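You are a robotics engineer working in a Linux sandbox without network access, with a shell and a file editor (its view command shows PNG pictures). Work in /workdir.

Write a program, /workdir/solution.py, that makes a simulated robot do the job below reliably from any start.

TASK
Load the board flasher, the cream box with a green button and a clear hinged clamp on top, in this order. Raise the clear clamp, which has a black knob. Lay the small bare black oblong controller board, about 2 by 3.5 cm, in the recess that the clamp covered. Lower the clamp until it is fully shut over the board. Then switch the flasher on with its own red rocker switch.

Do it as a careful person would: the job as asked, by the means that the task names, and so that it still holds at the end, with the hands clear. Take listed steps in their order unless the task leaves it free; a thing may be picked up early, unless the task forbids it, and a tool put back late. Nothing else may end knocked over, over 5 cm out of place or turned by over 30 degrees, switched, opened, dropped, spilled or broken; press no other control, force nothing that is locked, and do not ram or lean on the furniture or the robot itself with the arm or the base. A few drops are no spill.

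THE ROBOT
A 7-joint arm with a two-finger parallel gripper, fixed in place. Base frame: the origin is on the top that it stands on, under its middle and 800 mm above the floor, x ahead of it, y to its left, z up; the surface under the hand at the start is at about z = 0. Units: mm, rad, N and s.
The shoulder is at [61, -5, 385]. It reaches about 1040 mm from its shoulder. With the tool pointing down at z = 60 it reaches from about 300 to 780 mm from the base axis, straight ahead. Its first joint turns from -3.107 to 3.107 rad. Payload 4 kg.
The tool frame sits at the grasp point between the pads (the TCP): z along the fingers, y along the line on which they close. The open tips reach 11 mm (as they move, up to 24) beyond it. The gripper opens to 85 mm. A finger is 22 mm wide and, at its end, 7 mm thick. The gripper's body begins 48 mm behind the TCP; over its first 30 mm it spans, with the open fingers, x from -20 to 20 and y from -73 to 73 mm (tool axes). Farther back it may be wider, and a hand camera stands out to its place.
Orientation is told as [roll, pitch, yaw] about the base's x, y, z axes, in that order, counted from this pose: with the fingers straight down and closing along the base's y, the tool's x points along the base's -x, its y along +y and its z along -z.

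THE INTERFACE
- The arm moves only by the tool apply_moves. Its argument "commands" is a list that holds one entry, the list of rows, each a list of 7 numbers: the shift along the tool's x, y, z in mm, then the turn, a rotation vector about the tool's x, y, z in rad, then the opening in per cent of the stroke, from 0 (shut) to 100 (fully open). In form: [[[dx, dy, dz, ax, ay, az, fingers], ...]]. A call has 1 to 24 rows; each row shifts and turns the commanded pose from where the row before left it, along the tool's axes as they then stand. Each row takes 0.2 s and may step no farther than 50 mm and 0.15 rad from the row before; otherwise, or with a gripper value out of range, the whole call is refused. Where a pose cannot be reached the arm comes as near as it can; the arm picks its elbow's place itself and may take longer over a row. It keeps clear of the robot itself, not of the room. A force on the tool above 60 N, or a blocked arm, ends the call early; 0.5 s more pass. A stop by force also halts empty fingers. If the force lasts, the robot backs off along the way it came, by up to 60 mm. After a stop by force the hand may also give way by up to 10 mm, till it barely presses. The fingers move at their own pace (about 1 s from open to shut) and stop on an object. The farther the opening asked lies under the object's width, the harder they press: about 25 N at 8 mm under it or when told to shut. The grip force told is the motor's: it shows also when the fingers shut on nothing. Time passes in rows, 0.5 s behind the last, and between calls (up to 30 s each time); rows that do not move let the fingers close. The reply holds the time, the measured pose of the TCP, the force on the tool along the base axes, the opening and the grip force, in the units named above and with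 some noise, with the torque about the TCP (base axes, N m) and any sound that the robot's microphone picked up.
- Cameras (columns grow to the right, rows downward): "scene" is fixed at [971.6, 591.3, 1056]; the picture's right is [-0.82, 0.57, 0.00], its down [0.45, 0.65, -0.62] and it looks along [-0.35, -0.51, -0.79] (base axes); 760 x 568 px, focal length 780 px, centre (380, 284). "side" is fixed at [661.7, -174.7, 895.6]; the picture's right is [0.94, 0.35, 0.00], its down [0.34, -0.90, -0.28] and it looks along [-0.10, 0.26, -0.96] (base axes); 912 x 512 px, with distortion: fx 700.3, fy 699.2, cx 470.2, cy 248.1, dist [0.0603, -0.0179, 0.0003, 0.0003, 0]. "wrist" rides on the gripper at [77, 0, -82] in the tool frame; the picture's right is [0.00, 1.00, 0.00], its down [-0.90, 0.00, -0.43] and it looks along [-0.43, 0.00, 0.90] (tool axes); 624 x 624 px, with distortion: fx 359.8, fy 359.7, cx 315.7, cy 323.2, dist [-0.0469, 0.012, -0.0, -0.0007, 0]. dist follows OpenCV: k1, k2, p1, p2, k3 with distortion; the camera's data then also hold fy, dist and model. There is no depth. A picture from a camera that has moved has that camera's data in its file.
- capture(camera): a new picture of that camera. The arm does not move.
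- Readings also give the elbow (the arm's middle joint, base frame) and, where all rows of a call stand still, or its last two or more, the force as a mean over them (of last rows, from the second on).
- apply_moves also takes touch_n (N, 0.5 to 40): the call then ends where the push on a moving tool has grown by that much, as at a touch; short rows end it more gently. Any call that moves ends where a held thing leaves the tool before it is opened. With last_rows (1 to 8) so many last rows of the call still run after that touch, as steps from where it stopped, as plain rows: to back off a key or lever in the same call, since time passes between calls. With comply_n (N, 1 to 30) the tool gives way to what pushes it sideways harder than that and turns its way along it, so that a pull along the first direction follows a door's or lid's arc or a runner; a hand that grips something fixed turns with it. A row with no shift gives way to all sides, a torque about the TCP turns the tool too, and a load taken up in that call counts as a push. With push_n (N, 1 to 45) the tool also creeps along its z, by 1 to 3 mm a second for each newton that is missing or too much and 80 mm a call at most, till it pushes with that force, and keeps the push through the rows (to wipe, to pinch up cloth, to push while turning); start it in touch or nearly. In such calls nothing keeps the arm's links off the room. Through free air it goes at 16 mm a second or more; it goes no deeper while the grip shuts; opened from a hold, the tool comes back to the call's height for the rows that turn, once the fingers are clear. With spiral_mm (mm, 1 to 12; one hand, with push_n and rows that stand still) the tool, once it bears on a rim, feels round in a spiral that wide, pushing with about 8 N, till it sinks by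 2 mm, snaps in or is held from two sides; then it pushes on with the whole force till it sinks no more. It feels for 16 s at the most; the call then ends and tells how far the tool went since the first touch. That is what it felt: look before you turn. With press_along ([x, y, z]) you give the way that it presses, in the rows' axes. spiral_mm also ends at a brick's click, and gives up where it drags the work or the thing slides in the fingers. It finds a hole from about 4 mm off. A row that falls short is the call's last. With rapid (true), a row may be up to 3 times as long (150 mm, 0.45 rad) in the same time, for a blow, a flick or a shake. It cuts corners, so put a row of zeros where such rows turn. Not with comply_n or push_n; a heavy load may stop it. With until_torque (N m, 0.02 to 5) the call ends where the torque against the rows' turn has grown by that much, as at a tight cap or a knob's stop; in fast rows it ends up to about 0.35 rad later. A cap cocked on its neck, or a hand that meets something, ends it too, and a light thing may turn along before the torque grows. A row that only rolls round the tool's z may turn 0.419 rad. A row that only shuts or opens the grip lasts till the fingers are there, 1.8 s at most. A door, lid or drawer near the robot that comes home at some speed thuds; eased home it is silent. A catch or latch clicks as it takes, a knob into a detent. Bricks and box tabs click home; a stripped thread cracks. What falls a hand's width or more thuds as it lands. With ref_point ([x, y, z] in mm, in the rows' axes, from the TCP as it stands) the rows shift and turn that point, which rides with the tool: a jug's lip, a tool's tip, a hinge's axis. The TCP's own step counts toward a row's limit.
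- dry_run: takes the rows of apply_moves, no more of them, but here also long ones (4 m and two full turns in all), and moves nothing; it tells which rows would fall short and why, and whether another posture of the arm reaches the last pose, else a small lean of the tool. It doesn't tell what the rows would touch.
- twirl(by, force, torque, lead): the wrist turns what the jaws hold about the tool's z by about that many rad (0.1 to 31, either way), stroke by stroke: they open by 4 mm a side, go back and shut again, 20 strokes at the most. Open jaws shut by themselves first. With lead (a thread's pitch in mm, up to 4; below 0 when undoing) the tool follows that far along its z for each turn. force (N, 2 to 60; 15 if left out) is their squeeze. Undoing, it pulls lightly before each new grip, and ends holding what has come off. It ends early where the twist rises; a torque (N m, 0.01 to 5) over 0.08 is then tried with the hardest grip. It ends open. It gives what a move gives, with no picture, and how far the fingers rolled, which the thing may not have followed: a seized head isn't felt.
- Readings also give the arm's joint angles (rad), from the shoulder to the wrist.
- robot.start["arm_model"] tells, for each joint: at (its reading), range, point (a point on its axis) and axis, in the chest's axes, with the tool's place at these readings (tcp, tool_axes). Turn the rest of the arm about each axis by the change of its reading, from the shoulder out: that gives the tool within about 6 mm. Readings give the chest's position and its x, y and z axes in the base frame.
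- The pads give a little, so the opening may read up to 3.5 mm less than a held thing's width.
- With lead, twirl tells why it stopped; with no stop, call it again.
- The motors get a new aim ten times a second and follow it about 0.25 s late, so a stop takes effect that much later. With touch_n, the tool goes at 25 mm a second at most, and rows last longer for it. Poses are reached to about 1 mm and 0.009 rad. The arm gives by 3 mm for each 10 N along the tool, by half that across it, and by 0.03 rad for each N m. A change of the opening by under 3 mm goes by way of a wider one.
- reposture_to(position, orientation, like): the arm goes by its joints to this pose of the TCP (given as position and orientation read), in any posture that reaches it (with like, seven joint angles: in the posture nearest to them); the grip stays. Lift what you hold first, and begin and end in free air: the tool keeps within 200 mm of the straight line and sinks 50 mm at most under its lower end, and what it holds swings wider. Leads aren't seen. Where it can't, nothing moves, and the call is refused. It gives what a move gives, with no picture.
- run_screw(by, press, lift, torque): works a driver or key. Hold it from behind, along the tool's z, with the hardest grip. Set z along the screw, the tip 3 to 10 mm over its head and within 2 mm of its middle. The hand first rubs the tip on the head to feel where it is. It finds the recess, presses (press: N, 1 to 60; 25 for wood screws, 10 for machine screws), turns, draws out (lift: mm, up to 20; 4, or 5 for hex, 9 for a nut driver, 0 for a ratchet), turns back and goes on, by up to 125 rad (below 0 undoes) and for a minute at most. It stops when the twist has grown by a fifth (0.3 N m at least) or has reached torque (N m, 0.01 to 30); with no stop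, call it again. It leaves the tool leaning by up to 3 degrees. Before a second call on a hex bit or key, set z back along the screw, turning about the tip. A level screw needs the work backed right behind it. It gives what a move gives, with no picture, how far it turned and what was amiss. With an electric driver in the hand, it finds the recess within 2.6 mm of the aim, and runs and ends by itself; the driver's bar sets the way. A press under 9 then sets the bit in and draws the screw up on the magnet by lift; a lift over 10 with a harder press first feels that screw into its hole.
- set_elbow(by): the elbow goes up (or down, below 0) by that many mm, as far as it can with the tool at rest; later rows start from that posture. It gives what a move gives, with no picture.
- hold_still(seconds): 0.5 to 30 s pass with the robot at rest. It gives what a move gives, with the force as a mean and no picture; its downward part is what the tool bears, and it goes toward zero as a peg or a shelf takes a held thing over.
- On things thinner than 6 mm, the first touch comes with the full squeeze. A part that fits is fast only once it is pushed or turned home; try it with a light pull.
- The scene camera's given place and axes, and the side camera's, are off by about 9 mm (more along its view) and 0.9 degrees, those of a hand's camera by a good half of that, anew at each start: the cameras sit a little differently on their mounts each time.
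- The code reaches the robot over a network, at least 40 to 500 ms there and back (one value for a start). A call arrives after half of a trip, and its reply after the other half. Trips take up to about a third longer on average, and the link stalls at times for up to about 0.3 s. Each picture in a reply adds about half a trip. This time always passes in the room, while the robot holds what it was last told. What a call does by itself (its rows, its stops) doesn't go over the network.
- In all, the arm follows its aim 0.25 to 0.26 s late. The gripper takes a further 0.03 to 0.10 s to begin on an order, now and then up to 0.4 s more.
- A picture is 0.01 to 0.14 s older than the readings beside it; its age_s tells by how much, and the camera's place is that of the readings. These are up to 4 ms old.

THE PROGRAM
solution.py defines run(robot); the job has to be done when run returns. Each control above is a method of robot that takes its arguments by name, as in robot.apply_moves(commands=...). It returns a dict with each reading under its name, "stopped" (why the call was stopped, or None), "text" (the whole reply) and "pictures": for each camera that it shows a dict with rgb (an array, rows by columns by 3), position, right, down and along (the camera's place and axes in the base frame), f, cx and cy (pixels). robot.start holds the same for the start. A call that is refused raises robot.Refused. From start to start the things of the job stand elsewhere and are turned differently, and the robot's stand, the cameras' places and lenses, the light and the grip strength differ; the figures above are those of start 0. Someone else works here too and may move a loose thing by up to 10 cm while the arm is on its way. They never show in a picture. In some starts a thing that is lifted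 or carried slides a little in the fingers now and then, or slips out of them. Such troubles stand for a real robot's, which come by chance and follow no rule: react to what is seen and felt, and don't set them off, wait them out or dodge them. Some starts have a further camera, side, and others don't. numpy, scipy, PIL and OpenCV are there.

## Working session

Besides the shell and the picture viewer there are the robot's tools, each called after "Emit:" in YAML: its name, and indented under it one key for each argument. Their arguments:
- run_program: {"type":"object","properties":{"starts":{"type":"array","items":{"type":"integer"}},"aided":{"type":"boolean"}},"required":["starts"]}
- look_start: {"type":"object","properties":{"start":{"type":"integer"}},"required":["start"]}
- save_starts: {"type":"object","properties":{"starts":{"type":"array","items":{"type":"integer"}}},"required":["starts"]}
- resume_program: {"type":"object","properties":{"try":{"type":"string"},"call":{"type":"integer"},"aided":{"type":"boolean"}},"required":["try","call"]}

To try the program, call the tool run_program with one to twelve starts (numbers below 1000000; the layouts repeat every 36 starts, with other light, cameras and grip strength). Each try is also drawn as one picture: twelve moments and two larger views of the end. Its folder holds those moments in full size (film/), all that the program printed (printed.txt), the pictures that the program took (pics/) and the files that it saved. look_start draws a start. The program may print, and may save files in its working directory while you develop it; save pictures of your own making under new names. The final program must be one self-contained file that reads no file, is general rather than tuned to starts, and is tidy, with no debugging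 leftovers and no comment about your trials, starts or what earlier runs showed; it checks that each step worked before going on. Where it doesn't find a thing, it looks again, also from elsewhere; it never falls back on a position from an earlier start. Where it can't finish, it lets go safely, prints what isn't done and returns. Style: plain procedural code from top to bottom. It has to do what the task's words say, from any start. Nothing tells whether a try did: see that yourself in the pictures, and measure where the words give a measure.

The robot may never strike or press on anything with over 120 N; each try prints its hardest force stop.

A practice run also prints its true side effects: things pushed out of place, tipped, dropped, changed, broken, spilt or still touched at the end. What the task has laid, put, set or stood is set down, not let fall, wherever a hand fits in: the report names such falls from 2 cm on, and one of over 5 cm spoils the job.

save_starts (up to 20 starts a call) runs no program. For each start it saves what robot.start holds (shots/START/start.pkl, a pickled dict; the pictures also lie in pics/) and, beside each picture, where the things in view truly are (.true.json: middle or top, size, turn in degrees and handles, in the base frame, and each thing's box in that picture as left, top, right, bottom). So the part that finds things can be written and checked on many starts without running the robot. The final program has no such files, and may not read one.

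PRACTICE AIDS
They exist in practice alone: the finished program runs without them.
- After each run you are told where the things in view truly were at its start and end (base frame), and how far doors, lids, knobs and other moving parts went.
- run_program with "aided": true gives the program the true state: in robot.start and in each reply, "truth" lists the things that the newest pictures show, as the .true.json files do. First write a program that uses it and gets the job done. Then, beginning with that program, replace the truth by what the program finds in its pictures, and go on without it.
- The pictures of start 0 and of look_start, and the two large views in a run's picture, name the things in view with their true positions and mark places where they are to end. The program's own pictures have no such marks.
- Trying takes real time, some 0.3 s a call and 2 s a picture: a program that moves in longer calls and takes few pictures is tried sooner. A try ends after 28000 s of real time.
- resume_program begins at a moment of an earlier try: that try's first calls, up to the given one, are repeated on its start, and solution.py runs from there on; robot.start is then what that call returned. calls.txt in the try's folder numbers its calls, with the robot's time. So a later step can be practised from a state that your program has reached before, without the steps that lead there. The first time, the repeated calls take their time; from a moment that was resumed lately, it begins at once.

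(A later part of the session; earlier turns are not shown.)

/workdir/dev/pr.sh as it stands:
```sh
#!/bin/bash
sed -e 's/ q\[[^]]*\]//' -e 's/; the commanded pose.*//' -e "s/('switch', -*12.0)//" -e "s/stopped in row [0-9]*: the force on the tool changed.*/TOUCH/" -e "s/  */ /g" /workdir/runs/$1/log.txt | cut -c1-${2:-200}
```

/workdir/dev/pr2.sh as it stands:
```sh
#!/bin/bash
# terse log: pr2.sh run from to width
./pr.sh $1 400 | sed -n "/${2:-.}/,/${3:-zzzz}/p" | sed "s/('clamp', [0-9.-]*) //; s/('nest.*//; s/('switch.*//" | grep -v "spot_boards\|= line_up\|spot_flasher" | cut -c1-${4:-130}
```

Emit:
run_program:
  starts: [3,16]
  aided: true

```text
start 3: the program ran to its end; ended at 689 s after 298 calls; force stops 0; side effects: controller board was let fall 5 cm into its place; picture: runs/014_start3/film.png
truly, at the start (base frame, mm): flasher clamp middle [793.0, -4.0, 57.0], turned to -0.0 degrees (shut 0.0, open 105.0); controller board middle [480.0, 55.0, 9.0], turned -45.0 degrees; flasher nest top [794.0, -4.0, 45.0], turned 76.0 degrees; flasher switch middle [859.0, -46.0, 25.0], turned to -12.0 degrees (shut -12.0, open 12.0); test key a middle [526.0, -206.0, 44.0], slid to -0.0 (shut 0.0, open 4.0); test key s middle [546.0, -226.0, 44.0], slid to -0.0 (shut 0.0, open 4.0); test key d middle [566.0, -246.0, 44.0], slid to -0.0 (shut 0.0, open 4.0); cross screwdriver middle [502.0, -148.0, 15.0], turned 43.0 degrees; key tester switch middle [503.0, -221.0, 21.0], turned to -12.0 degrees (shut -12.0, open 12.0); test key f middle [586.0, -266.0, 44.0], slid to -0.0 (shut 0.0, open 4.0); key tester middle [575.0, -217.0, 20.0], turned -45.0 degrees; block battery middle [626.0, -215.0, 31.0], turned -45.0 degrees; keycap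 puller middle [651.0, -149.0, 8.0], turned -37.0 degrees; cable middle [521.0, 10.0, 6.0], turned to 0.0 degrees (shut -55.0, open 55.0); wrapped base plate middle [381.0, -41.0, 9.0], turned -45.0 degrees; white ribbon cable middle [503.0, 28.0, 6.0], turned -45.0 degrees
truly, at the end (base frame, mm): flasher clamp middle [744.0, 8.0, 96.0], turned to 101.3 degrees (shut 0.0, open 105.0); controller board middle [654.0, -31.0, 2.0], turned 81.0 degrees; flasher nest top [793.0, -4.0, 45.0], turned 76.0 degrees; flasher switch middle [858.0, -45.0, 25.0], turned to -12.0 degrees (shut -12.0, open 12.0); keycap puller middle [651.0, -149.0, 8.0], turned -37.0 degrees; cable middle [566.0, 54.0, 6.0], turned to 0.0 degrees (shut -55.0, open 55.0); cable middle [606.0, 92.0, 6.0], turned to 0.0 degrees (shut -55.0, open 55.0); board flasher middle [803.0, 14.0, 31.0], turned 76.0 degrees; cable middle [520.0, 8.0, 6.0], turned to -0.0 degrees (shut -55.0, open 55.0); white ribbon cable middle [548.0, 71.0, 6.0], turned -45.0 degrees; flash button middle [826.0, 45.0, 47.0], slid to -0.0 (shut 0.0, open 3.0); white ribbon cable middle [588.0, 110.0, 6.0], turned -45.0 degrees; block battery middle [626.0, -215.0, 31.0], turned -45.0 degrees; white ribbon cable middle [502.0, 26.0, 6.0], turned -44.0 degrees; trackball middle [785.0, -162.0, 21.0], turned -45.0 degrees; cable middle [530.0, 88.0, 6.0], turned to -0.0 degrees (shut -55.0, open 55.0)
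truly, parts that move: flasher clamp turns from 0 (shut) to 105 (open) degrees: -0 at the start, -0 to 105 on the way, 101.3 at the end; flasher switch turns from -12 (shut) to 12 (open) degrees: -12 at the start, -12 to -12 on the way, -12 at the end; test key a slides from 0 (shut) to 4 (open) mm: -0 at the start, -0 to -0 on the way, -0 at the end; test key s slides from 0 (shut) to 4 (open) mm: -0 at the start, -0 to -0 on the way, -0 at the end; test key d slides from 0 (shut) to 4 (open) mm: -0 at the start, -0 to -0 on the way, -0 at the end; key tester switch turns from -12 (shut) to 12 (open) degrees: -12 at the start, -12 to -12 on the way, -12 at the end; test key f slides from 0 (shut) to 4 (open) mm: -0 at the start, -0 to -0 on the way, -0 at the end; cable turns from -55 (shut) to 55 (open) degrees: 0 at the start, 0 to 0 on the way, 0 at the end
Setback: stopped in row 6: the held thing left the tool; the commanded pose is now the measured one
Setback: the board had to be moved first
Setback: the board had to be moved first
Setback: the board had to be moved first
Setback: stopped in row 6: the held thing left the tool; the commanded pose is now the measured one
Setback: the board had to be moved first
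Setback: stopped in row 3: the held thing left the tool; the commanded pose is now the measured one
Setback: the board had to be moved first
Setback: the board had to be moved first
Setback: the board had to be moved first
Setback: the board had to be moved first
Setback: the board had to be moved first
Setback: the board had to be moved first
Not done: laying the board in the recess, shutting the clamp, switching the flasher on

start 16: the program ran to its end; ended at 481 s after 197 calls; force stops 0; side effects: none; picture: runs/014_start16/film.png
truly, at the start (base frame, mm): flasher clamp middle [413.0, 608.0, 58.0], turned to -0.0 degrees (shut 0.0, open 105.0); controller board middle [157.0, 370.0, 9.0], turned -159.0 degrees; flasher nest top [413.0, 609.0, 46.0], turned -172.0 degrees; flasher switch middle [428.0, 685.0, 26.0], turned to -12.0 degrees (shut -12.0, open 12.0); block battery middle [445.0, 291.0, 31.0], turned 0.0 degrees; keycap puller middle [416.0, 354.0, 8.0], turned 8.0 degrees; test key a middle [368.0, 226.0, 44.0], slid to -0.0 (shut 0.0, open 4.0); test key s middle [396.0, 226.0, 44.0], slid to -0.0 (shut 0.0, open 4.0); test key d middle [424.0, 226.0, 44.0], slid to -0.0 (shut 0.0, open 4.0); trackball middle [520.0, 440.0, 21.0], turned 0.0 degrees; test key f middle [452.0, 226.0, 44.0], slid to -0.0 (shut 0.0, open 4.0); key tester middle [410.0, 253.0, 20.0], turned 0.0 degrees; ball rest ring middle [520.0, 440.0, 4.0], turned 0.0 degrees; cross screwdriver middle [310.0, 250.0, 15.0], turned 88.0 degrees; cable middle [211.0, 375.0, 6.0], turned to 0.0 degrees (shut -55.0, open 55.0); cable middle [213.0, 438.0, 6.0], turned to 0.0 degrees (shut -55.0, open 55.0)
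truly, at the end (base frame, mm): flasher clamp middle [420.0, 556.0, 96.0], turned to 105.0 degrees (shut 0.0, open 105.0); controller board middle [413.0, 609.0, 49.0], turned -173.0 degrees; flasher nest top [413.0, 609.0, 46.0], turned -172.0 degrees; flasher switch middle [429.0, 685.0, 26.0], turned to -12.0 degrees (shut -12.0, open 12.0); flash button middle [356.0, 621.0, 48.0], slid to -0.0 (shut 0.0, open 3.0); board flasher middle [393.0, 611.0, 31.0], turned -172.0 degrees; board flasher cord middle [411.0, 676.0, 13.0]; label printer lid middle [610.0, 629.0, 82.0], turned to -0.0 degrees (shut 0.0, open 105.0); label printer switch middle [572.0, 527.0, 31.0], turned to -12.0 degrees (shut -12.0, open 12.0); trackball middle [520.0, 440.0, 21.0], turned 0.0 degrees; print button middle [640.0, 552.0, 80.0], slid to -0.0 (shut 0.0, open 3.0); label printer middle [610.0, 587.0, 39.0], turned 0.0 degrees; board flasher plug middle [430.0, 837.0, 88.0], turned 0.0 degrees; ball rest ring middle [520.0, 440.0, 4.0], turned 0.0 degrees; cable middle [213.0, 493.0, 6.0], turned to 0.0 degrees (shut -55.0, open 55.0); bag of audio jacks middle [184.0, 581.0, 8.0], turned 0.0 degrees
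truly, parts that move: flasher clamp turns from 0 (shut) to 105 (open) degrees: -0 at the start, -0 to 105 on the way, 105 at the end; flasher switch turns from -12 (shut) to 12 (open) degrees: -12 at the start, -12 to -12 on the way, -12 at the end; test key a slides from 0 (shut) to 4 (open) mm: -0 at the start, -0 to -0 on the way, -0 at the end; test key s slides from 0 (shut) to 4 (open) mm: -0 at the start, -0 to -0 on the way, -0 at the end; test key d slides from 0 (shut) to 4 (open) mm: -0 at the start, -0 to -0 on the way, -0 at the end; test key f slides from 0 (shut) to 4 (open) mm: -0 at the start, -0 to -0 on the way, -0 at the end; cable turns from -55 (shut) to 55 (open) degrees: 0 at the start, 0 to 0 on the way, 0 at the end; cable turns from -55 (shut) to 55 (open) degrees: 0 at the start, 0 to 0 on the way, 0 at the end
Setback: the board had to be moved first
Setback: the arm fell short
Setback: the arm fell short
Setback: the arm fell short
Setback: the arm fell short
Setback: the arm fell short
Setback: the arm fell short
Setback: the arm fell short
Setback: the arm fell short
Setback: the arm fell short
Setback: the arm fell short
Setback: the arm fell short
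Setback: the arm fell short
Not done: shutting the clamp, switching the flasher on
```

```bash
cd /workdir/dev && ./pr2.sh 014_start3 '>> find_board' zzzz 150 | grep -v "^ #.*[0-9]$" | head -120
```

```text
>> find_board
 #30 capture ('board', -45.0, 0, [480.0, 55.0, 9.0], [7.0, 11.0]) 
 #31 capture ('board', -45.0, 0, [480.0, 55.0, 9.0], [7.0, 11.0]) 
 #32 t69.1 [486.6, 52.5, 192.8] [-0.002, 0.199, -3.007] F[-0.19, 0.02, -0.06] w85.4 
 #33 capture ('board', -45.0, 0, [480.0, 55.0, 9.0], [7.0, 11.0]) 
 = fit_board ([479.31 54.73 6.49] rpy [ -0.9 -1.1 -44.5] 0.910)
 = shows_socket True
grips 4 1 34.0
>> shift_board
 #34 t81.7 [633.9, 37.6, 212.3] [0.0, 0.198, -3.061] F[0.45, -0.35, 0.06] w85.4 
 #35 t82.8 [632.0, 38.8, 215.7] [0.0, 0.198, -3.061] F[0.09, 0.1, 0.08] w85.4 
 #36 capture ('board', -45.0, 0, [480.0, 55.0, 9.0], [7.0, 11.0]) 
 = plainest [648.17 24.06 3.4 ]
 #37 t87.5 [481.7, 51.3, 61.4] [-0.004, 0.149, 2.36] F[0.32, 0.12, -0.79] w40.8 
 #38 t88.7 [484.2, 50.2, 59.2] [0.003, 0.15, 2.362] F[-0.1, -0.51, 0.03] w40.8 
 #39 t90.5 [486.3, 50.4, 35.5] [0.003, 0.15, 2.362] F[0.23, -0.28, 0.26] w40.8 
 #40 t91.7 [484.6, 49.1, 36.6] [0.003, 0.15, 2.362] F[-0.09, -0.09, 0.38] w40.8 
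 #41 t93.8 [485.1, 49.6, 30.2] [0.002, 0.15, 2.367] F[0.0, -0.9, 0.3] w40.8 TOUCH
 #42 t95.4 [484.1, 49.8, 31.3] [0.002, 0.152, 2.367] F[-0.04, 0.28, 2.38] w33.1 
 #43 t96.5 [485.4, 49.3, 56.1] [0.0, 0.152, 2.368] F[-0.9, 0.6, 1.0] w32.8 
 #44 t98.2 [506.5, 46.7, 61.1] [0.019, 0.119, 2.67] F[-1.0, -0.1, -0.3] w0.0 stopped in row 6: the held thing left the tool
!! shift_board stopped in row 6: the held thing left the tool
!! raise_clamp stopped in row 6: the held thing left the tool
>> let_go
 #45 t99.6 [506.3, 46.8, 61.0] [0.019, 0.12, 2.67] F[0.04, 0.25, -0.05] w6.0 
 #46 t101.6 [505.7, 47.2, 175.0] [0.019, 0.12, 2.669] F[-0.3, 0.6, -0.3] w6.0 
>> raise_clamp
>> find_flasher
 #47 t107.2 [788.4, 41.3, 209.2] [0.141, 0.057, -1.929] F[0.51, -0.11, 0.16] w85.0 
 #48 t108.4 [789.4, 41.8, 207.8] [0.143, 0.054, -1.923] F[-0.09, 0.04, 0.14] w85.0 
 #49 capture ('board', 92.0, 170, [489.0, 13.0, 8.0], [2.0, 13.0]) 
 #50 t111.9 [766.6, 2.5, 238.4] [0.0, 0.442, -3.126] F[-0.22, -0.32, -0.2] w85.0 
 #51 t113.1 [767.3, 3.6, 238.2] [0.0, 0.442, -3.126] F[-0.15, -0.07, 0.04] w85.0 
 #52 capture ('board', 92.0, 170, [489.0, 13.0, 8.0], [2.0, 13.0]) 
 #53 t116.7 [791.5, -32.3, 207.8] [-0.138, 0.058, 1.955] F[0.05, -0.18, 0.22] w85.0 
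 #54 capture ('board', 92.0, 170, [489.0, 13.0, 8.0], [2.0, 13.0]) 
 = fit_flasher ([793.47 -4.23 0.59] rpy [ 0. 0. 76.8] 0.985)
 = clamp_angle (1.815 1.069)
 = seat_pitch 0.070
 = seat_pitch 0.070
>> seat_board
>> find_board
 #55 t121.5 [517.2, 47.5, 192.1] [0.004, 0.203, -3.023] F[-0.16, -0.21, -0.13] w85.0 
 #56 capture ('board', 92.0, 170, [489.0, 13.0, 8.0], [2.0, 13.0]) 
 = fit_board ([488.01 12.73 11.22] rpy [ 9.3 5. -88.1] 0.911)
 = shows_socket False
 = seat_pitch 0.070
>> shift_board
 #57 t133.9 [633.2, 39.4, 212.9] [0.004, 0.203, -3.058] F[0.58, 0.07, 0.16] w85.0 
 #58 t135.1 [633.6, 38.7, 214.7] [-0.002, 0.196, -3.069] F[0.05, -0.02, -0.34] w85.0 
 #59 capture ('board', 92.0, 170, [489.0, 13.0, 8.0], [2.0, 13.0]) 
 = plainest [648.24 24.15 3.59]
 #60 t142.0 [504.7, 17.0, 176.8] [-0.042, 0.079, -0.524] F[-0.1, -0.8, -0.2] w25.5 
 #61 t144.6 [476.9, 11.9, 68.7] [0.002, 0.15, 0.033] F[0.31, 0.37, -0.78] w25.5 
 #62 t145.8 [475.8, 12.3, 64.0] [0.002, 0.15, 0.033] F[-0.04, 0.02, -0.19] w25.5 
 #63 t147.7 [477.0, 11.6, 41.0] [0.002, 0.15, 0.033] F[-0.26, 0.42, -0.13] w25.5 
 #64 t148.9 [476.2, 11.8, 41.1] [0.002, 0.15, 0.033] F[0.21, 0.06, -0.14] w25.5 
 #65 t151.2 [475.9, 13.2, 31.5] [0.002, 0.15, 0.033] F[0.0, 0.2, 0.7] w25.5 TOUCH
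 #66 t152.8 [475.3, 12.9, 32.8] [-0.004, 0.155, 0.033] F[0.02, -0.23, 1.77] w18.0 
 #67 t154.0 [475.7, 11.0, 55.3] [-0.004, 0.155, 0.032] F[-0.4, 0.1, -0.4] w18.0 
 #68 t159.4 [622.1, 20.3, 72.6] [0.068, 0.061, -2.579] F[0.3, 1.0, -0.2] w18.0 
 #69 t162.0 [660.8, 21.8, 38.7] [0.009, 0.152, 3.023] F[0.27, 0.05, 0.43] w18.0 
 #70 t163.2 [660.1, 22.0, 39.6] [-0.002, 0.148, 3.012] F[-0.07, -0.01, 0.29] w18.0 
 #71 t164.6 [659.3, 22.9, 38.4] [-0.002, 0.15, 3.012] F[-0.6, 0.0, 1.0] w18.0 TOUCH
 #72 t165.9 [658.3, 23.1, 38.3] [-0.002, 0.152, 3.012] F[-0.08, -0.25, 0.35] w28.4 
 #73 t167.5 [659.0, 23.5, 77.2] [-0.002, 0.15, 3.012] F[0.3, -0.5, 0.2] w28.4 
>> find_board
 #74 t169.7 [672.9, 24.3, 199.4] [0.005, 0.199, -3.094] F[-0.21, 0.06, 0.28] w85.1 
 #75 capture ('board', -109.0, 173, [649.0, 26.0, 1.0], [-3.0, 6.0]) 
 = fit_board ([648.98 25.99 2.62] rpy [10.8 -6. 69.7] 0.907)
 = shows_socket False
>> turn_over
 #76 t183.8 [624.2, 33.9, 52.2] [0.01, 0.995, 2.798] F[-0.03, -0.33, -0.14] w24.3 
 #77 t185.1 [625.9, 35.0, 51.5] [0.002, 1.002, 2.789] F[-0.15, -0.1, 0.11] w24.3 
 #78 t187.0 [626.7, 34.8, 30.5] [0.002, 1.002, 2.791] F[0.12, -0.02, -0.19] w24.3 
 #79 t189.1 [627.2, 34.0, 22.1] [0.0, 1.002, 2.789] F[-0.2, 0.3, 0.7] w24.3 TOUCH
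 #80 t190.8 [626.2, 34.5, 22.4] [0.0, 1.002, 2.789] F[0.09, 0.25, 0.81] w18.1 
 #81 t192.0 [626.7, 34.6, 47.7] [0.0, 1.002, 2.789] F[0.0, 0.1, 0.3] w18.1 
 #82 t197.4 [635.0, 32.5, 82.5] [0.473, -0.627, -1.072] F[0.1, -0.4, 0.3] w18.1 
 #83 t199.6 [635.4, 31.1, 49.7] [0.002, -0.717, -0.354] F[0.6, 0.28, -0.48] w18.1 
 #84 t202.2 [635.7, 32.7, 38.1] [0.002, -0.717, -0.356] F[-0.1, 0.0, 1.0] w18.1 TOUCH
 #85 t203.6 [635.8, 32.6, 38.1] [0.003, -0.717, -0.356] F[-0.14, 0.08, 0.23] w27.8 
 #86 t205.0 [636.1, 30.9, 79.1] [0.003, -0.717, -0.356] F[0.0, 0.3, -0.1] w27.8 
!! seat_board the board had to be moved first
>> let_go
 #87 t206.4 [636.1, 31.0, 79.1] [0.003, -0.717, -0.356] F[0.03, 0.17, 0.33] w32.9 
 #88 t208.2 [634.6, 31.5, 177.5] [0.003, -0.717, -0.356] F[0.4, -0.1, -0.4] w32.9 
>> seat_board
>> find_board
 #89 t214.2 [659.6, 27.5, 206.1] [0.042, 0.217, -2.97] F[-0.8, 0.3, 0.3] w85.3 
 #90 t215.6 [660.8, 27.1, 207.4] [0.0, 0.202, -3.086] F[0.38, 0.03, 0.34] w85.3 
 #91 capture ('board', 70.0, 0, [645.0, 28.0, 2.0], [0.0, 5.0]) 
 = fit_board ([643.35 28.14 -3.25] rpy [ 5. -7. 69.9] 0.881)
 = shows_socket True
 = seat_pitch 0.070
 = seat_pitch 0.070
>> shift_board
 #92 t227.6 [632.9, 38.5, 215.2] [0.0, 0.202, -3.068] F[-0.38, 0.43, 0.41] w85.3 
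 #93 capture ('board', 70.0, 0, [645.0, 28.0, 2.0], [0.0, 5.0]) 
 = plainest [654.62 -30.98 3.59]
 #94 t232.4 [646.5, 26.0, 49.8] [0.005, 0.501, 2.793] F[0.3, 0.07, -0.66] w25.2 
 #95 t234.3 [647.0, 26.8, 29.4] [0.005, 0.501, 2.793] F[0.03, 0.0, 0.18] w25.2 
 #96 t235.5 [646.2, 27.4, 28.4] [0.005, 0.501, 2.793] F[0.08, 0.0, -0.35] w25.2 
 #97 t236.9 [645.8, 26.3, 26.1] [0.005, 0.501, 2.793] F[0.5, -0.2, 1.4] w25.2 TOUCH
 #98 t238.6 [644.9, 26.9, 26.7] [0.005, 0.501, 2.793] F[0.1, 0.15, 0.59] w17.6 
 #99 t239.8 [644.3, 26.8, 51.4] [0.005, 0.501, 2.793] F[0.0, 0.6, 0.4] w17.6 
 #100 t241.9 [656.5, -31.4, 42.7] [-0.003, 0.499, 3.012] F[0.07, 0.37, -0.49] w17.6 
 #101 t244.9 [656.3, -31.8, 26.6] [-0.003, 0.499, 3.012] F[0.0, 0.2, 0.1] w17.6 TOUCH
 #102 t246.5 [656.4, -31.8, 26.6] [-0.003, 0.499, 3.012] F[-0.12, -0.11, -0.04] w28.2 
 #103 t247.9 [656.9, -29.7, 67.0] [-0.003, 0.499, 3.012] F[0.2, -0.4, -0.2] w28.2 
!! seat_board the board had to be moved first
>> let_go
 #104 t249.1 [657.0, -29.7, 67.1] [-0.003, 0.499, 3.012] F[0.01, -0.09, 0.27] w32.9 
 #105 t251.1 [654.4, -31.6, 174.8] [-0.003, 0.499, 3.011] F[0.5, 0.3, 0.3] w32.9 
>> seat_board
>> find_board
 #106 t253.8 [679.1, -33.0, 192.8] [0.002, 0.204, 3.096] F[0.0, 0.01, -0.08] w85.4 
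 #107 capture ('board', 83.0, 0, [656.0, -32.0, 2.0], [0.0, 5.0]) 
 = fit_board ([654.86 -31.31 -0.72] rpy [ 1.8 8.4 83.8] 0.891)
 = shows_socket True
```

```bash
cd /workdir/dev && ./pr2.sh 014_start16 '>> find_board' zzzz 170 | head -135
```

```text
>> find_board
 #26 capture ('board', -159.0, 0, [157.0, 370.0, 9.0], [7.0, 11.0]) 
 #27 capture ('board', -159.0, 0, [157.0, 370.0, 9.0], [7.0, 11.0]) 
 #28 t69.5 [154.7, 375.7, 192.7] [0.0, 0.199, -1.81] F[-0.24, -0.08, -0.32] w85.3 
 #29 capture ('board', -159.0, 0, [157.0, 370.0, 9.0], [7.0, 11.0]) 
 = fit_board ([156.95 369.67 5.83] rpy [ 0.5 3.1 -158.8] 0.911)
 = shows_socket True
grips 4 1 34.0
>> shift_board
 #30 t82.5 [266.4, 493.1, 214.1] [0.0, 0.197, -1.955] F[0.14, 0.5, 0.12] w85.3 
 #31 capture ('board', -159.0, 0, [157.0, 370.0, 9.0], [7.0, 11.0]) 
 = plainest [292.75 480.67 3.07]
 #32 t89.7 [150.0, 365.4, 56.9] [0.002, 0.15, 0.366] F[0.4, -0.2, 0.6] w41.5 
 #33 t90.8 [150.3, 365.6, 57.2] [0.002, 0.15, 0.366] F[0.01, -0.29, 0.13] w41.5 
 #34 t92.2 [149.5, 366.9, 57.3] [0.002, 0.15, 0.373] F[-0.04, 0.1, -0.06] w41.5 
 #35 t94.3 [149.4, 367.0, 35.4] [0.002, 0.149, 0.373] F[-0.21, -0.02, 0.15] w41.5 
 #36 t96.4 [149.6, 367.8, 30.0] [0.002, 0.149, 0.373] F[0.3, 0.4, 1.2] w41.5 TOUCH
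 #37 t98.2 [149.2, 368.1, 31.0] [0.002, 0.147, 0.372] F[0.71, -0.69, 2.63] w33.5 
 #38 t99.7 [149.2, 368.6, 55.2] [0.002, 0.148, 0.373] F[-0.7, 1.0, -0.3] w33.5 
 #39 t103.9 [287.5, 485.5, 39.7] [0.002, 0.147, -0.772] F[0.11, -0.1, -0.74] w33.5 
 #40 t107.1 [287.2, 485.8, 24.6] [0.002, 0.147, -0.77] F[-0.2, -0.4, -0.5] w33.5 TOUCH
 #41 t108.7 [287.2, 485.8, 24.5] [0.002, 0.147, -0.77] F[-0.06, -0.4, -0.01] w43.5 
 #42 t110.3 [287.6, 485.8, 64.9] [0.002, 0.147, -0.77] F[0.0, 0.4, 0.2] w43.5 
>> find_board
 #43 t114.6 [290.6, 498.6, 186.9] [-0.003, 0.196, -2.002] F[-0.34, -0.03, 0.2] w85.4 
 #44 t116.0 [289.5, 499.0, 187.9] [-0.003, 0.196, -1.993] F[-0.18, -0.03, -0.27] w85.4 
 #45 capture ('board', 135.0, 0, [293.0, 480.0, 2.0], [0.0, 5.0]) 
 = fit_board ([292.81 479.66 -2.63] rpy [ 4. -5.9 134.7] 0.895)
 = shows_socket True
>> turn_over
 #46 t130.6 [275.1, 462.9, 47.4] [0.005, 1.0, -2.353] F[0.43, 0.1, 0.03] w24.9 
 #47 t132.8 [274.3, 463.0, 24.9] [0.005, 1.0, -2.353] F[-0.1, -0.01, 0.18] w24.9 
 #48 t134.2 [274.9, 462.1, 25.2] [0.003, 1.0, -2.361] F[-0.07, 0.01, 0.06] w24.9 
 #49 t135.9 [274.7, 461.5, 22.2] [0.003, 1.0, -2.361] F[0.7, -0.6, 0.6] w24.9 TOUCH
 #50 t137.6 [274.6, 461.6, 22.4] [0.002, 1.0, -2.363] F[-0.43, 0.21, 0.64] w17.8 
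 #51 t139.0 [275.1, 462.3, 46.8] [0.003, 1.0, -2.363] F[0.2, 0.0, 0.2] w17.8 
 #52 t144.7 [282.9, 469.2, 73.9] [0.477, -0.627, 0.061] F[-1.3, 0.4, -0.3] w17.8 
 #53 t147.1 [283.4, 470.9, 44.7] [0.005, -0.717, 0.777] F[0.42, 0.38, -0.33] w17.8 
 #54 t149.1 [283.5, 470.9, 39.6] [0.007, -0.717, 0.776] F[0.2, -0.1, 0.3] w17.8 TOUCH
 #55 t150.7 [283.5, 470.9, 39.5] [0.007, -0.717, 0.776] F[0.0, -0.13, 0.33] w28.0 
 #56 t152.3 [283.8, 470.4, 78.5] [0.007, -0.717, 0.775] F[-0.2, -0.9, 0.7] w28.0 
 #57 capture ('board', -46.0, 173, [293.0, 480.0, 1.0], [-3.0, 6.0]) 
>> seat_board
>> find_board
 #58 t158.5 [296.4, 488.1, 187.5] [0.161, 0.229, -1.546] F[-0.5, -1.2, 0.4] w85.5 
 #59 t160.7 [298.8, 491.8, 208.0] [0.009, 0.204, -2.007] F[-0.02, 0.23, -0.13] w85.5 
 #60 capture ('board', -46.0, 173, [293.0, 480.0, 1.0], [-3.0, 6.0]) 
 = fit_board ([293.33 480.11 1.43] rpy [ 7.8 -6.3 133. ] 0.893)
 = shows_socket False
 = seat_pitch -0.050
>> shift_board
 #61 t172.6 [267.6, 492.6, 213.8] [0.009, 0.204, -1.957] F[-0.44, -0.07, -0.04] w85.5 
 #62 capture ('board', -46.0, 173, [293.0, 480.0, 1.0], [-3.0, 6.0]) 
 = plainest [332.51 447.53 3.07]
 #63 t177.6 [303.0, 486.8, 53.3] [0.005, 0.148, -2.389] F[-0.11, 0.31, -0.96] w24.2 
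 #64 t179.0 [302.0, 487.7, 53.4] [0.003, 0.148, -2.389] F[-0.25, 0.07, -0.13] w24.2 
 #65 t181.2 [302.0, 487.8, 31.0] [0.002, 0.155, -2.389] F[-0.07, 0.18, -0.14] w24.2 
 #66 t183.3 [301.5, 488.7, 25.2] [0.002, 0.155, -2.389] F[-0.1, -0.2, 0.9] w24.2 TOUCH
 #67 t185.2 [301.5, 488.9, 25.5] [0.0, 0.155, -2.389] F[-0.35, 0.25, 0.71] w17.9 
 #68 t186.6 [301.0, 488.7, 50.5] [0.002, 0.155, -2.389] F[-0.9, -0.2, -0.9] w17.9 
 #69 t189.0 [340.3, 455.4, 40.3] [0.0, 0.146, -2.346] F[0.28, -0.22, -0.29] w17.9 
 #70 t192.2 [340.4, 455.6, 25.5] [0.0, 0.146, -2.346] F[-1.3, -0.2, 0.4] w17.9 TOUCH
 #71 t193.8 [340.4, 455.6, 25.4] [0.0, 0.146, -2.346] F[0.04, -0.15, 0.01] w28.1 
 #72 t195.4 [340.8, 456.1, 65.6] [0.0, 0.146, -2.346] F[-0.6, 0.7, -0.4] w28.1 
>> find_board
 #73 t198.1 [348.4, 468.4, 188.5] [0.002, 0.199, -2.115] F[-0.22, 0.26, 0.27] w85.0 
 #74 capture ('board', -43.0, 173, [332.0, 447.0, 1.0], [-3.0, 6.0]) 
 = fit_board ([331.61 446.68 1.06] rpy [ 6.5 -7.6 135.6] 0.899)
 = shows_socket False
>> turn_over
 #75 t213.1 [314.6, 428.9, 50.7] [0.004, 1.002, -2.339] F[0.24, -0.09, -0.59] w25.1 
 #76 t215.2 [314.1, 429.1, 28.5] [0.004, 1.002, -2.339] F[-0.06, 0.31, 0.05] w25.1 
 #77 t217.4 [314.2, 429.1, 22.2] [0.002, 1.002, -2.339] F[0.2, 0.3, 1.4] w25.1 TOUCH
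 #78 t219.2 [314.2, 429.1, 22.4] [0.002, 1.003, -2.339] F[-0.39, 0.25, 0.7] w18.2 
 #79 t220.7 [314.6, 428.6, 46.7] [0.002, 1.002, -2.341] F[-0.1, -0.4, 0.2] w18.2 
 #80 t226.3 [321.0, 435.5, 67.9] [0.477, -0.625, 0.075] F[-0.6, -0.1, 0.1] w18.2 
 #81 t228.7 [323.0, 437.4, 47.0] [0.004, -0.721, 0.789] F[0.16, 0.22, -0.51] w18.2 
 #82 t231.4 [322.8, 437.1, 38.3] [0.003, -0.723, 0.789] F[-0.2, 0.0, 0.5] w18.2 TOUCH
 #83 t233.0 [322.8, 437.0, 38.2] [0.003, -0.723, 0.789] F[-0.2, 0.22, 0.09] w28.1 
 #84 t234.6 [323.1, 436.2, 78.3] [0.002, -0.723, 0.789] F[0.0, -1.0, 0.6] w28.1 
!! seat_board the board had to be moved first
>> let_go
 #85 t236.2 [323.0, 436.4, 78.4] [0.003, -0.723, 0.789] F[0.05, -0.23, 0.22] w33.1 
 #86 t238.3 [323.7, 436.7, 175.3] [0.003, -0.723, 0.789] F[-0.1, 0.2, -0.6] w33.1 
>> seat_board
>> find_board
 #87 t244.7 [337.7, 455.2, 202.5] [0.1, 0.232, -1.768] F[0.0, 1.1, 0.5] w85.3 
 #88 t246.8 [339.6, 457.2, 206.2] [-0.002, 0.194, -2.106] F[-0.03, -0.39, 0.19] w85.3 
 #89 capture ('board', 135.0, 0, [330.0, 444.0, 2.0], [0.0, 5.0]) 
 = fit_board ([329.18 443.74 -4.05] rpy [ 11.6 -8.9 132.5] 0.892)
 = shows_socket True
 = seat_pitch -0.050
>> pick_board
 #90 t261.2 [322.0, 431.2, 56.8] [-0.159, -0.253, -2.356] F[0.34, 0.13, -0.86] w14.0 
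 #91 capture ('board', 135.0, 0, [330.0, 444.0, 2.0], [0.0, 5.0]) 
 = fit_board ([329.43 444.3 1.08] rpy [ 0.2 0.9 134.8] 0.899)
 #92 t265.0 [316.3, 431.3, 32.3] [0.014, -0.056, -2.362] F[-0.03, 0.26, 0.06] w14.0 
 #93 t267.1 [316.1, 431.7, 26.3] [0.014, -0.056, -2.362] F[0.6, 0.2, 0.0] w14.0 TOUCH
 #94 t268.9 [316.1, 431.8, 26.5] [0.014, -0.054, -2.36] F[-0.23, 0.03, 0.76] w8.9 
 #95 t270.3 [316.6, 431.4, 51.2] [0.014, -0.056, -2.36] F[0.4, 0.5, -0.3] w8.9 
 #96 capture ('board', 134.0, 1, [330.0, 444.0, 27.0], [25.0, 30.0]) 
 = fit_board ([330.09 444.27 26.93] rpy [ -0.6 1.2 134.3] 0.899)
 = board_in_hand [19.97 0.04 23.19] rpy [176.2 -0.3 -89.5]
>> lay_board
 #97 t275.2 [415.3, 591.3, 101.8] [0.002, -0.119, -1.433] F[0.36, 0.03, 0.19] w8.9 
 #98 capture ('board', -172.0, 4, [413.0, 608.0, 76.0], [73.0, 80.0]) 
 = fit_flasher ([413.62 609.42 0.07] rpy [ 0. 0. -172.] 0.860)
 = fit_flasher ([413.35 608.72 0.07] rpy [ 0. 0. -172.4] 0.750)
 = fit_board ([413.1 608.99 76.35] rpy [ 2.8 0.5 -172.4] 0.898)
 = board_in_hand [20.72 0.21 23.15] rpy [176. -0.3 -89.6]
 #99 t278.1 [415.7, 589.8, 82.6] [0.002, -0.138, -1.426] F[-0.04, 0.05, -0.28] w8.9 
 #100 capture ('board', -172.0, 5, [413.0, 606.0, 57.0], [53.0, 61.0]) 
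 = fit_flasher ([413.38 608.47 0.07] rpy [ 0. 0. -172.3] 0.814)
 = fit_board ([413.35 606.62 56.85] rpy [ 4.3 0.5 -172. ] 0.900)
 = board_in_hand [20.37 0.06 23.16] rpy [176.4 -0.3 -89.7]
 #101 t280.4 [415.3, 590.0, 77.8] [0.003, -0.131, -1.424] F[0.16, -0.13, 0.2] w8.9 
 #102 t281.9 [416.0, 590.9, 77.6] [0.003, -0.131, -1.434] F[-0.09, -0.09, 0.3] w8.9 
 #103 t283.3 [415.9, 590.0, 78.3] [-0.004, -0.126, -1.433] F[0.0, -0.44, -0.12] w8.9 
 #104 t284.7 [415.8, 590.0, 77.7] [-0.004, -0.127, -1.433] F[-0.01, -0.05, 0.05] w8.9 
 = lined up [-0.23 -0.11 0.07] rpy [0.2 0.2 0.1]
 #105 t286.6 [416.1, 589.9, 75.7] [-0.005, -0.127, -1.433] F[-1.6, 0.4, 1.4] w8.9 TOUCH
 #106 t288.3 [415.8, 592.0, 75.1] [-0.004, -0.127, -1.433] F[0.1, 0.4, 0.2] w8.9 
 #107 t289.9 [415.6, 592.1, 75.0] [0.004, -0.131, -1.433] F[-0.04, 0.14, -0.02] w14.0 
 #108 t291.5 [415.9, 592.0, 115.6] [0.004, -0.131, -1.433] F[1.1, 0.3, 0.4] w14.0 
 #109 capture ('board', -173.0, 1, [413.0, 609.0, 49.0], [46.0, 51.0]) 
 #110 t293.6 [356.5, 583.3, 114.7] [0.002, -0.133, -1.43] F[0.6, -0.5, -0.4] w14.0 
 #111 capture ('board', -173.0, 1, [413.0, 609.0, 49.0], [46.0, 51.0]) 
 #112 t295.6 [415.6, 592.5, 114.6] [0.0, -0.134, -1.429] F[0.1, -0.5, -1.2] w14.0 
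 = fit_flasher ([413.35 608.38 0.07] rpy [ 0. 0. -172.4] 0.583)
 = fit_board ([413.42 608.94 48.38] rpy [ -0.5 1.3 -173. ] 0.893)
 = fit_board ([413.53 608.29 47.24] rpy [ 0.5 0.9 -173.1] 0.896)
 = board_on_flasher [-0.17 0.11 47.17] rpy [ 0.5 0.9 -0.7]
 = is_seated True
>> lower_clamp
>> swing_clamp
```

```bash
cd /workdir/dev && ./pr2.sh 014_start3 '#107 ' zzzz 150 | grep -B7 -A8 "left the tool$" | grep -v "^!!\|^>>" | cut -c1-130 | head -60;  ./pr2.sh 014_start3 '#107 ' zzzz 150 | grep "capture" | cut -c1-90 | awk '{k=$4$5$6$7$8; if(k!=p)print; p=k}'
```

```text
 = plainest [654.62 -30.98 3.59]
 #131 t312.8 [651.3, 23.0, 50.0] [0.0, 0.55, 3.021] F[0.43, 0.47, -0.17] w24.8 
 #132 t314.0 [648.1, 21.6, 50.8] [0.0, 0.55, 3.021] F[-0.39, 0.12, -0.04] w24.8 
 #133 t315.9 [648.3, 22.7, 28.2] [0.0, 0.55, 3.021] F[-0.14, 0.03, 0.28] w24.8 
 #134 t317.4 [647.4, 22.8, 26.1] [0.0, 0.55, 3.021] F[0.0, -0.1, 0.4] w24.8 TOUCH
 #135 t319.0 [647.1, 22.0, 26.5] [0.0, 0.55, 3.021] F[-0.13, -0.37, 1.03] w17.1 
 #136 t320.2 [646.5, 21.3, 52.0] [0.0, 0.55, 3.021] F[-0.6, 0.2, 0.0] w17.1 
 #137 t321.9 [653.8, -30.6, 58.2] [-0.002, 0.543, 3.021] F[-0.3, 0.5, -2.2] w0.0 stopped in row 6: the held thing left the tool
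 #138 t323.3 [654.9, -31.7, 58.7] [-0.002, 0.548, 3.021] F[0.07, -0.25, -0.19] w5.9 
 #139 t325.3 [655.0, -31.6, 175.6] [-0.002, 0.55, 3.021] F[-0.4, -0.1, -1.2] w5.9 
 #140 t328.4 [665.8, -32.2, 192.5] [-0.002, 0.207, 3.098] F[-0.2, -0.38, 0.44] w85.2 
 #141 capture ('board', 173.0, 173, [655.0, 26.0, 1.0], [-3.0, 6.0]) 
 = fit_board ([654.2 25.93 2.9 ] rpy [ 6.4 -1.7 -7.5] 0.894)
--
 #178 capture ('board', 81.0, 0, [648.0, -31.0, 2.0], [0.0, 5.0]) 
 = plainest [648.24 24.15 3.59]
 #179 t433.9 [647.5, -30.7, 53.4] [0.003, 0.593, 3.019] F[0.11, 0.09, -0.27] w24.5 
 #180 t435.8 [646.4, -31.8, 29.0] [0.005, 0.593, 3.021] F[0.03, -0.17, -0.34] w24.5 
 #181 t437.0 [646.8, -31.1, 29.0] [0.0, 0.604, 3.018] F[0.07, -0.19, 0.03] w24.5 
 #182 t438.4 [647.6, -30.2, 26.0] [0.0, 0.604, 3.018] F[0.1, -0.7, 0.1] w24.5 TOUCH
 #183 t440.0 [647.5, -29.8, 27.3] [-0.002, 0.605, 3.018] F[-0.72, 0.41, 2.31] w0.2 
 #184 t441.1 [647.6, -31.9, 38.5] [0.0, 0.605, 3.018] F[-0.8, -0.4, 0.6] w0.2 stopped in row 3: the held thing left the tool
 #185 t442.5 [647.4, -32.0, 38.3] [0.0, 0.605, 3.018] F[-0.13, 0.0, 0.04] w5.9 
 #186 t444.6 [647.1, -31.8, 173.7] [-0.002, 0.605, 3.018] F[0.6, -0.1, -0.7] w5.9 
 #187 t447.8 [658.2, -33.1, 192.2] [0.0, 0.201, 3.093] F[-0.09, -0.28, 0.16] w85.1 
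 #188 capture ('board', 74.0, 0, [647.0, -36.0, 2.0], [0.0, 5.0]) 
 = fit_board ([646.56 -36.37 -0.66] rpy [22.9 -6.3 70.9] 0.895)
 #107 capture ('board', 83.0, 0, [656.0, -32.0, 2.0], [0.0, 5.0]) 
 #126 capture ('board', 82.0, 0, [649.0, 22.0, 2.0], [0.0, 5.0]) 
 #141 capture ('board', 173.0, 173, [655.0, 26.0, 1.0], [-3.0, 6.0]) 
 #157 capture ('board', -98.0, 173, [651.0, -30.0, 1.0], [-3.0, 6.0]) 
 #176 capture ('board', 81.0, 0, [648.0, -31.0, 2.0], [0.0, 5.0]) 
 #188 capture ('board', 74.0, 0, [647.0, -36.0, 2.0], [0.0, 5.0]) 
 #206 capture ('board', 85.0, 0, [651.0, 22.0, 2.0], [0.0, 5.0]) 
 #222 capture ('board', 82.0, 0, [656.0, -30.0, 2.0], [0.0, 5.0]) 
 #242 capture ('board', 81.0, 0, [649.0, 24.0, 2.0], [0.0, 5.0]) 
 #263 capture ('board', 82.0, 0, [657.0, -29.0, 2.0], [0.0, 5.0]) 
 #285 capture ('board', 82.0, 0, [651.0, 24.0, 2.0], [0.0, 5.0]) 
```

```bash
cd /workdir/dev && sed -n '/>> lower_clamp/,$p' ../runs/014_start16/log.txt | head -24 | cut -c1-420; grep -n "swing_clamp" -A4 ../runs/014_start16/log.txt | head -8 | cut -c1-200
```

```text
>> lower_clamp
>> swing_clamp
   #113 t302.7 [418.5, 568.6, 174.7] [-0.053, 0.067, 1.042] F[0.0, -0.2, -0.2] w29.9 q[ 1.3   1.3   1.18  0.66  2.11 -1.61  0.34] 
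   #114 t308.3 [421.1, 543.7, 175.0] [0.025, -0.007, -2.554] F[0.2, 0.4, 0.5] w29.9 q[ 1.26  1.12  0.77  0.91  2.47 -1.34  3.06] 
   #115 t309.9 [421.4, 541.6, 175.7] [0.024, -0.012, -2.276] F[0.4, 0.1, -0.2] w29.9 q[ 1.03  1.04  0.11  0.9   3.06 -1.22  3.06]  out of reach, approached as far as the arm can: row 3 (row 3: joint 5, 7 at its end (1 is at the shoulder); short by 1.0 mm and 0.052 rad)
!! swing_clamp the arm fell short
!! lower_clamp the arm fell short
>> let_go
   #116 t311.5 [421.1, 541.5, 175.3] [0.024, -0.014, -2.276] F[0.02, -0.04, -0.01] w35.2 q[ 1.03  1.04  0.11  0.9   3.06 -1.22  3.06] 
   #117 t312.7 [421.1, 541.5, 175.3] [0.024, -0.014, -2.276] F[-0.12, -0.01, -0.22] w35.2 q[ 1.03  1.04  0.11  0.9   3.06 -1.22  3.06] 
>> lower_clamp
>> find_flasher
   #118 t318.9 [391.7, 583.1, 191.2] [-0.037, -0.061, 1.458] F[0.2, 0.4, -0.1] w84.9 q[ 1.35  1.09  0.8   0.95  2.41 -1.27  0.75] 
   #119 t324.6 [365.4, 620.3, 206.8] [0.138, 0.052, -0.871] F[0.18, 0.1, -0.19] w84.9 q[ 1.5   1.16  1.13  0.96  2.1  -1.34 -1.52] 
   #120 capture ('clamp', 105.0) ('board', -173.0, 1, [413.0, 609.0, 49.0], [46.0, 51.0]) ('nest', [413.0, 609.0, 46.0], -172.0) ('switch', -12.0)
   #121 t328.7 [386.6, 582.2, 238.1] [-0.002, 0.443, -2.072] F[-0.08, 0.05, 0.08] w84.9 q[ 1.67  1.04  1.27  1.49  1.79 -1.05 -2.26] 
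   #122 capture ('clamp', 105.0) ('board', -173.0, 1, [413.0, 609.0, 49.0], [46.0, 51.0]) ('nest', [413.0, 609.0, 46.0], -172.0) ('switch', -12.0)
   #123 t331.8 [409.7, 583.9, 220.5] [-0.174, 0.218, -2.756] F[0.2, 0.2, -0.5] w84.9 q[ 1.57  1.29  1.57  1.23  1.65 -1.45 -3.06]  out of reach, approached as far as the arm can: row 7 (row 7: joint 7 at its end (1 is at the shoulder); short by 3.0 mm and 0.07 rad)
!! find_flasher the arm fell short
!! lower_clamp the arm fell short
>> let_go
   #124 t333.2 [409.5, 584.1, 221.0] [-0.176, 0.22, -2.754] F[0.07, -0.05, -0.15] w84.9 q[ 1.57  1.29  1.57  1.23  1.65 -1.45 -3.06] 
   #125 t334.4 [409.5, 584.1, 221.0] [-0.176, 0.22, -2.754] F[-0.15, 0.22, -0.02] w84.9 q[ 1.57  1.29  1.57  1.23  1.65 -1.45 -3.06] 
>> lower_clamp
20:>> swing_clamp
21-   #13 t29.6 [409.1, 635.4, 118.1] [0.002, 0.005, -1.433] F[-0.02, 0.36, -0.2] w29.7 q[ 1.11  1.36  0.32  0.35 -0.32  1.44  0.7 ] 
22-   #14 capture ('clamp', -0.0) ('board', -159.0, 0, [157.0, 370.0, 9.0], [7.0, 11.0]) ('nest', [413.0, 609.0, 46.0], -172.0) ('switch', -12.0)
23- = fit_flasher ([413.42 609.49   0.44] rpy [   0.    0. -172.] 0.952)
24-   #15 t32.6 [409.4, 634.8, 89.1] [0.002, 0.005, -1.433] F[0.17, -0.1, -0.32] w29.7 q[ 1.12  1.4   0.31  0.37 -0.32  1.39  0.71] 
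--
191:>> swing_clamp
192-   #113 t302.7 [418.5, 568.6, 174.7] [-0.053, 0.067, 1.042] F[0.0, -0.2, -0.2] w29.9 q[ 1.3   1.3   1.18  0.66  2.11 -1.61  0.34] 
```

```bash
cd /workdir/dev && ./pr2.sh 014_start3 '#285 ' zzzz 150; grep -o "#[0-9]* t[0-9.]* \[[^]]*\] \[[^]]*\].*q\[[^]]*\]" ../runs/014_start16/log.txt | sed 's/F\[[^]]*\]//; s/  */ /g' | sed -n '26,42p'; grep -o "#[0-9]* t[0-9.]* \[[^]]*\] \[[^]]*\].*q\[[^]]*\]" ../runs/014_start3/log.txt | sed 's/F\[[^]]*\]//; s/  */ /g' | grep "^#\(7[4-9]\|8[0-9]\|9[0-4]\) "
```

```text
 #285 capture ('board', 82.0, 0, [651.0, 24.0, 2.0], [0.0, 5.0]) 
 = fit_board ([648.98 24.23 -2.61] rpy [ 4.6 3.8 82.7] 0.888)
 = shows_socket True
 = seat_pitch 0.070
 = seat_pitch 0.070
>> shift_board
 #286 t667.7 [630.6, 39.2, 215.3] [0.002, 0.207, -3.065] F[-0.31, 0.02, 0.28] w84.9 
 #287 capture ('board', 82.0, 0, [651.0, 24.0, 2.0], [0.0, 5.0]) 
 = plainest [654.62 -30.98 3.59]
 #288 t672.0 [650.2, 24.1, 51.0] [0.002, 0.557, 3.019] F[0.04, -0.11, -0.61] w24.5 
 #289 t673.8 [650.8, 24.2, 27.5] [0.002, 0.557, 3.019] F[0.11, 0.05, -0.13] w24.5 
 #290 t675.0 [651.6, 23.5, 26.1] [0.002, 0.555, 3.018] F[0.2, 0.7, -0.3] w24.5 TOUCH
 #291 t676.6 [650.9, 23.8, 26.4] [0.002, 0.555, 3.018] F[-0.29, 0.19, 0.92] w17.7 
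 #292 t677.8 [650.3, 22.9, 50.6] [0.002, 0.557, 3.011] F[-0.3, 0.1, 0.0] w17.7 
 #293 t680.0 [655.3, -30.2, 41.5] [-0.002, 0.55, 3.009] F[0.31, -0.17, -0.09] w17.7 
 #294 t682.8 [654.1, -31.2, 26.5] [-0.002, 0.55, 3.009] F[0.2, -0.6, 0.5] w17.7 TOUCH
 #295 t684.2 [654.2, -31.2, 26.4] [-0.002, 0.55, 3.009] F[0.08, 0.0, 0.05] w27.7 
 #296 t685.6 [653.5, -30.9, 66.3] [-0.002, 0.55, 3.009] F[0.0, 1.0, -0.1] w27.7 
!! seat_board the board had to be moved first
>> let_go
 #297 t686.8 [653.5, -30.8, 66.2] [-0.002, 0.55, 3.009] F[0.28, -0.05, 0.13] w33.2 
 #298 t688.8 [654.0, -31.8, 176.6] [-0.002, 0.55, 3.009] F[0.2, -0.1, 0.0] w33.2 
mount [ 6.95 -2.67 3.02 0. -0. -0. ] cpu 166.310627387
#41 t108.7 [287.2, 485.8, 24.5] [0.002, 0.147, -0.77] w43.5 q[ 0.96 1.04 -0.14 1.57 -0.04 0.5 1.37]
#42 t110.3 [287.6, 485.8, 64.9] [0.002, 0.147, -0.77] w43.5 q[ 0.96 0.96 -0.15 1.58 -0.04 0.57 1.36]
#43 t114.6 [290.6, 498.6, 186.9] [-0.003, 0.196, -2.002] w85.4 q[ 1.3 0.69 0.25 1.67 -0.29 0.62 0.25]
#44 t116.0 [289.5, 499.0, 187.9] [-0.003, 0.196, -1.993] w85.4 q[ 1.29 0.69 0.25 1.67 -0.29 0.62 0.26]
#46 t130.6 [275.1, 462.9, 47.4] [0.005, 1.0, -2.353] w24.9 q[ 1.7 1.31 0.28 2.27 -0.53 -1.16 -0.53]
#47 t132.8 [274.3, 463.0, 24.9] [0.005, 1.0, -2.353] w24.9 q[ 1.7 1.37 0.28 2.23 -0.54 -1.17 -0.55]
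#48 t134.2 [274.9, 462.1, 25.2] [0.003, 1.0, -2.361] w24.9 q[ 1.71 1.37 0.27 2.23 -0.55 -1.17 -0.55]
#49 t135.9 [274.7, 461.5, 22.2] [0.003, 1.0, -2.361] w24.9 q[ 1.7 1.38 0.27 2.22 -0.55 -1.17 -0.55]
#50 t137.6 [274.6, 461.6, 22.4] [0.002, 1.0, -2.363] w17.8 q[ 1.7 1.38 0.27 2.22 -0.55 -1.17 -0.55]
#51 t139.0 [275.1, 462.3, 46.8] [0.003, 1.0, -2.363] w17.8 q[ 1.7 1.31 0.28 2.26 -0.54 -1.15 -0.54]
#52 t144.7 [282.9, 469.2, 73.9] [0.477, -0.627, 0.061] w17.8 q[ 2.09 1.39 1.06 2.26 0.47 -0.8 0.96]
#53 t147.1 [283.4, 470.9, 44.7] [0.005, -0.717, 0.777] w17.8 q[ 2.13 1.56 1.18 2.2 0.62 -0.89 1.25]
#54 t149.1 [283.5, 470.9, 39.6] [0.007, -0.717, 0.776] w17.8 q[ 2.13 1.57 1.17 2.2 0.6 -0.9 1.25]
#55 t150.7 [283.5, 470.9, 39.5] [0.007, -0.717, 0.776] w28.0 q[ 2.13 1.57 1.17 2.2 0.6 -0.9 1.25]
#56 t152.3 [283.8, 470.4, 78.5] [0.007, -0.717, 0.775] w28.0 q[ 2.12 1.46 1.22 2.24 0.7 -0.88 1.28]
#58 t158.5 [296.4, 488.1, 187.5] [0.161, 0.229, -1.546] w85.5 q[ 1.82 0.93 1.16 1.81 1.95 -0.9 -1.74]
#59 t160.7 [298.8, 491.8, 208.0] [0.009, 0.204, -2.007] w85.5 q[ 1.8 0.96 1.25 1.7 2.01 -1.09 -2.26]
#74 t169.7 [672.9, 24.3, 199.4] [0.005, 0.199, -3.094] w85.1 q[ 0.14 0.78 0.18 1.41 -0.18 0.76 0.14]
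#76 t183.8 [624.2, 33.9, 52.2] [0.01, 0.995, 2.798] w24.3 q[ 0.62 1.24 0.32 2.09 -0.6 -0.93 -0.41]
#77 t185.1 [625.9, 35.0, 51.5] [0.002, 1.002, 2.789] w24.3 q[ 0.62 1.25 0.31 2.09 -0.6 -0.94 -0.42]
#78 t187.0 [626.7, 34.8, 30.5] [0.002, 1.002, 2.791] w24.3 q[ 0.61 1.3 0.3 2.06 -0.61 -0.95 -0.43]
#79 t189.1 [627.2, 34.0, 22.1] [0.0, 1.002, 2.789] w24.3 q[ 0.61 1.33 0.3 2.04 -0.61 -0.96 -0.43]
#80 t190.8 [626.2, 34.5, 22.4] [0.0, 1.002, 2.789] w18.1 q[ 0.61 1.33 0.3 2.04 -0.61 -0.96 -0.44]
#81 t192.0 [626.7, 34.6, 47.7] [0.0, 1.002, 2.789] w18.1 q[ 0.61 1.26 0.31 2.08 -0.6 -0.94 -0.42]
#82 t197.4 [635.0, 32.5, 82.5] [0.473, -0.627, -1.072] w18.1 q[ 0.92 1.26 0.96 2.06 0.49 -0.51 1.01]
#83 t199.6 [635.4, 31.1, 49.7] [0.002, -0.717, -0.354] w18.1 q[ 0.94 1.4 1.05 2.01 0.68 -0.61 1.28]
#84 t202.2 [635.7, 32.7, 38.1] [0.002, -0.717, -0.356] w18.1 q[ 0.95 1.43 1.04 2. 0.65 -0.61 1.28]
#85 t203.6 [635.8, 32.6, 38.1] [0.003, -0.717, -0.356] w27.8 q[ 0.95 1.43 1.04 2. 0.65 -0.61 1.28]
#86 t205.0 [636.1, 30.9, 79.1] [0.003, -0.717, -0.356] w27.8 q[ 0.94 1.31 1.06 2.03 0.74 -0.57 1.3 ]
#87 t206.4 [636.1, 31.0, 79.1] [0.003, -0.717, -0.356] w32.9 q[ 0.94 1.31 1.06 2.03 0.74 -0.57 1.3 ]
#88 t208.2 [634.6, 31.5, 177.5] [0.003, -0.717, -0.356] w32.9 q[ 0.94 1. 1.07 2.06 1.04 -0.4 1.24]
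#89 t214.2 [659.6, 27.5, 206.1] [0.042, 0.217, -2.97] w85.3 q[ 0. 0.74 -0.08 1.48 0.11 0.71 0.03]
#90 t215.6 [660.8, 27.1, 207.4] [0.0, 0.202, -3.086] w85.3 q[ 0. 0.74 -0.07 1.45 0.07 0.74 -0.04]
#92 t227.6 [632.9, 38.5, 215.2] [0.0, 0.202, -3.068] w85.3 q[ 0. 0.68 -0.09 1.55 0.09 0.71 -0.06]
#94 t232.4 [646.5, 26.0, 49.8] [0.005, 0.501, 2.793] w25.2 q[ 0.4 1.01 0.35 1.83 0.02 -0.08 -0.64]
```

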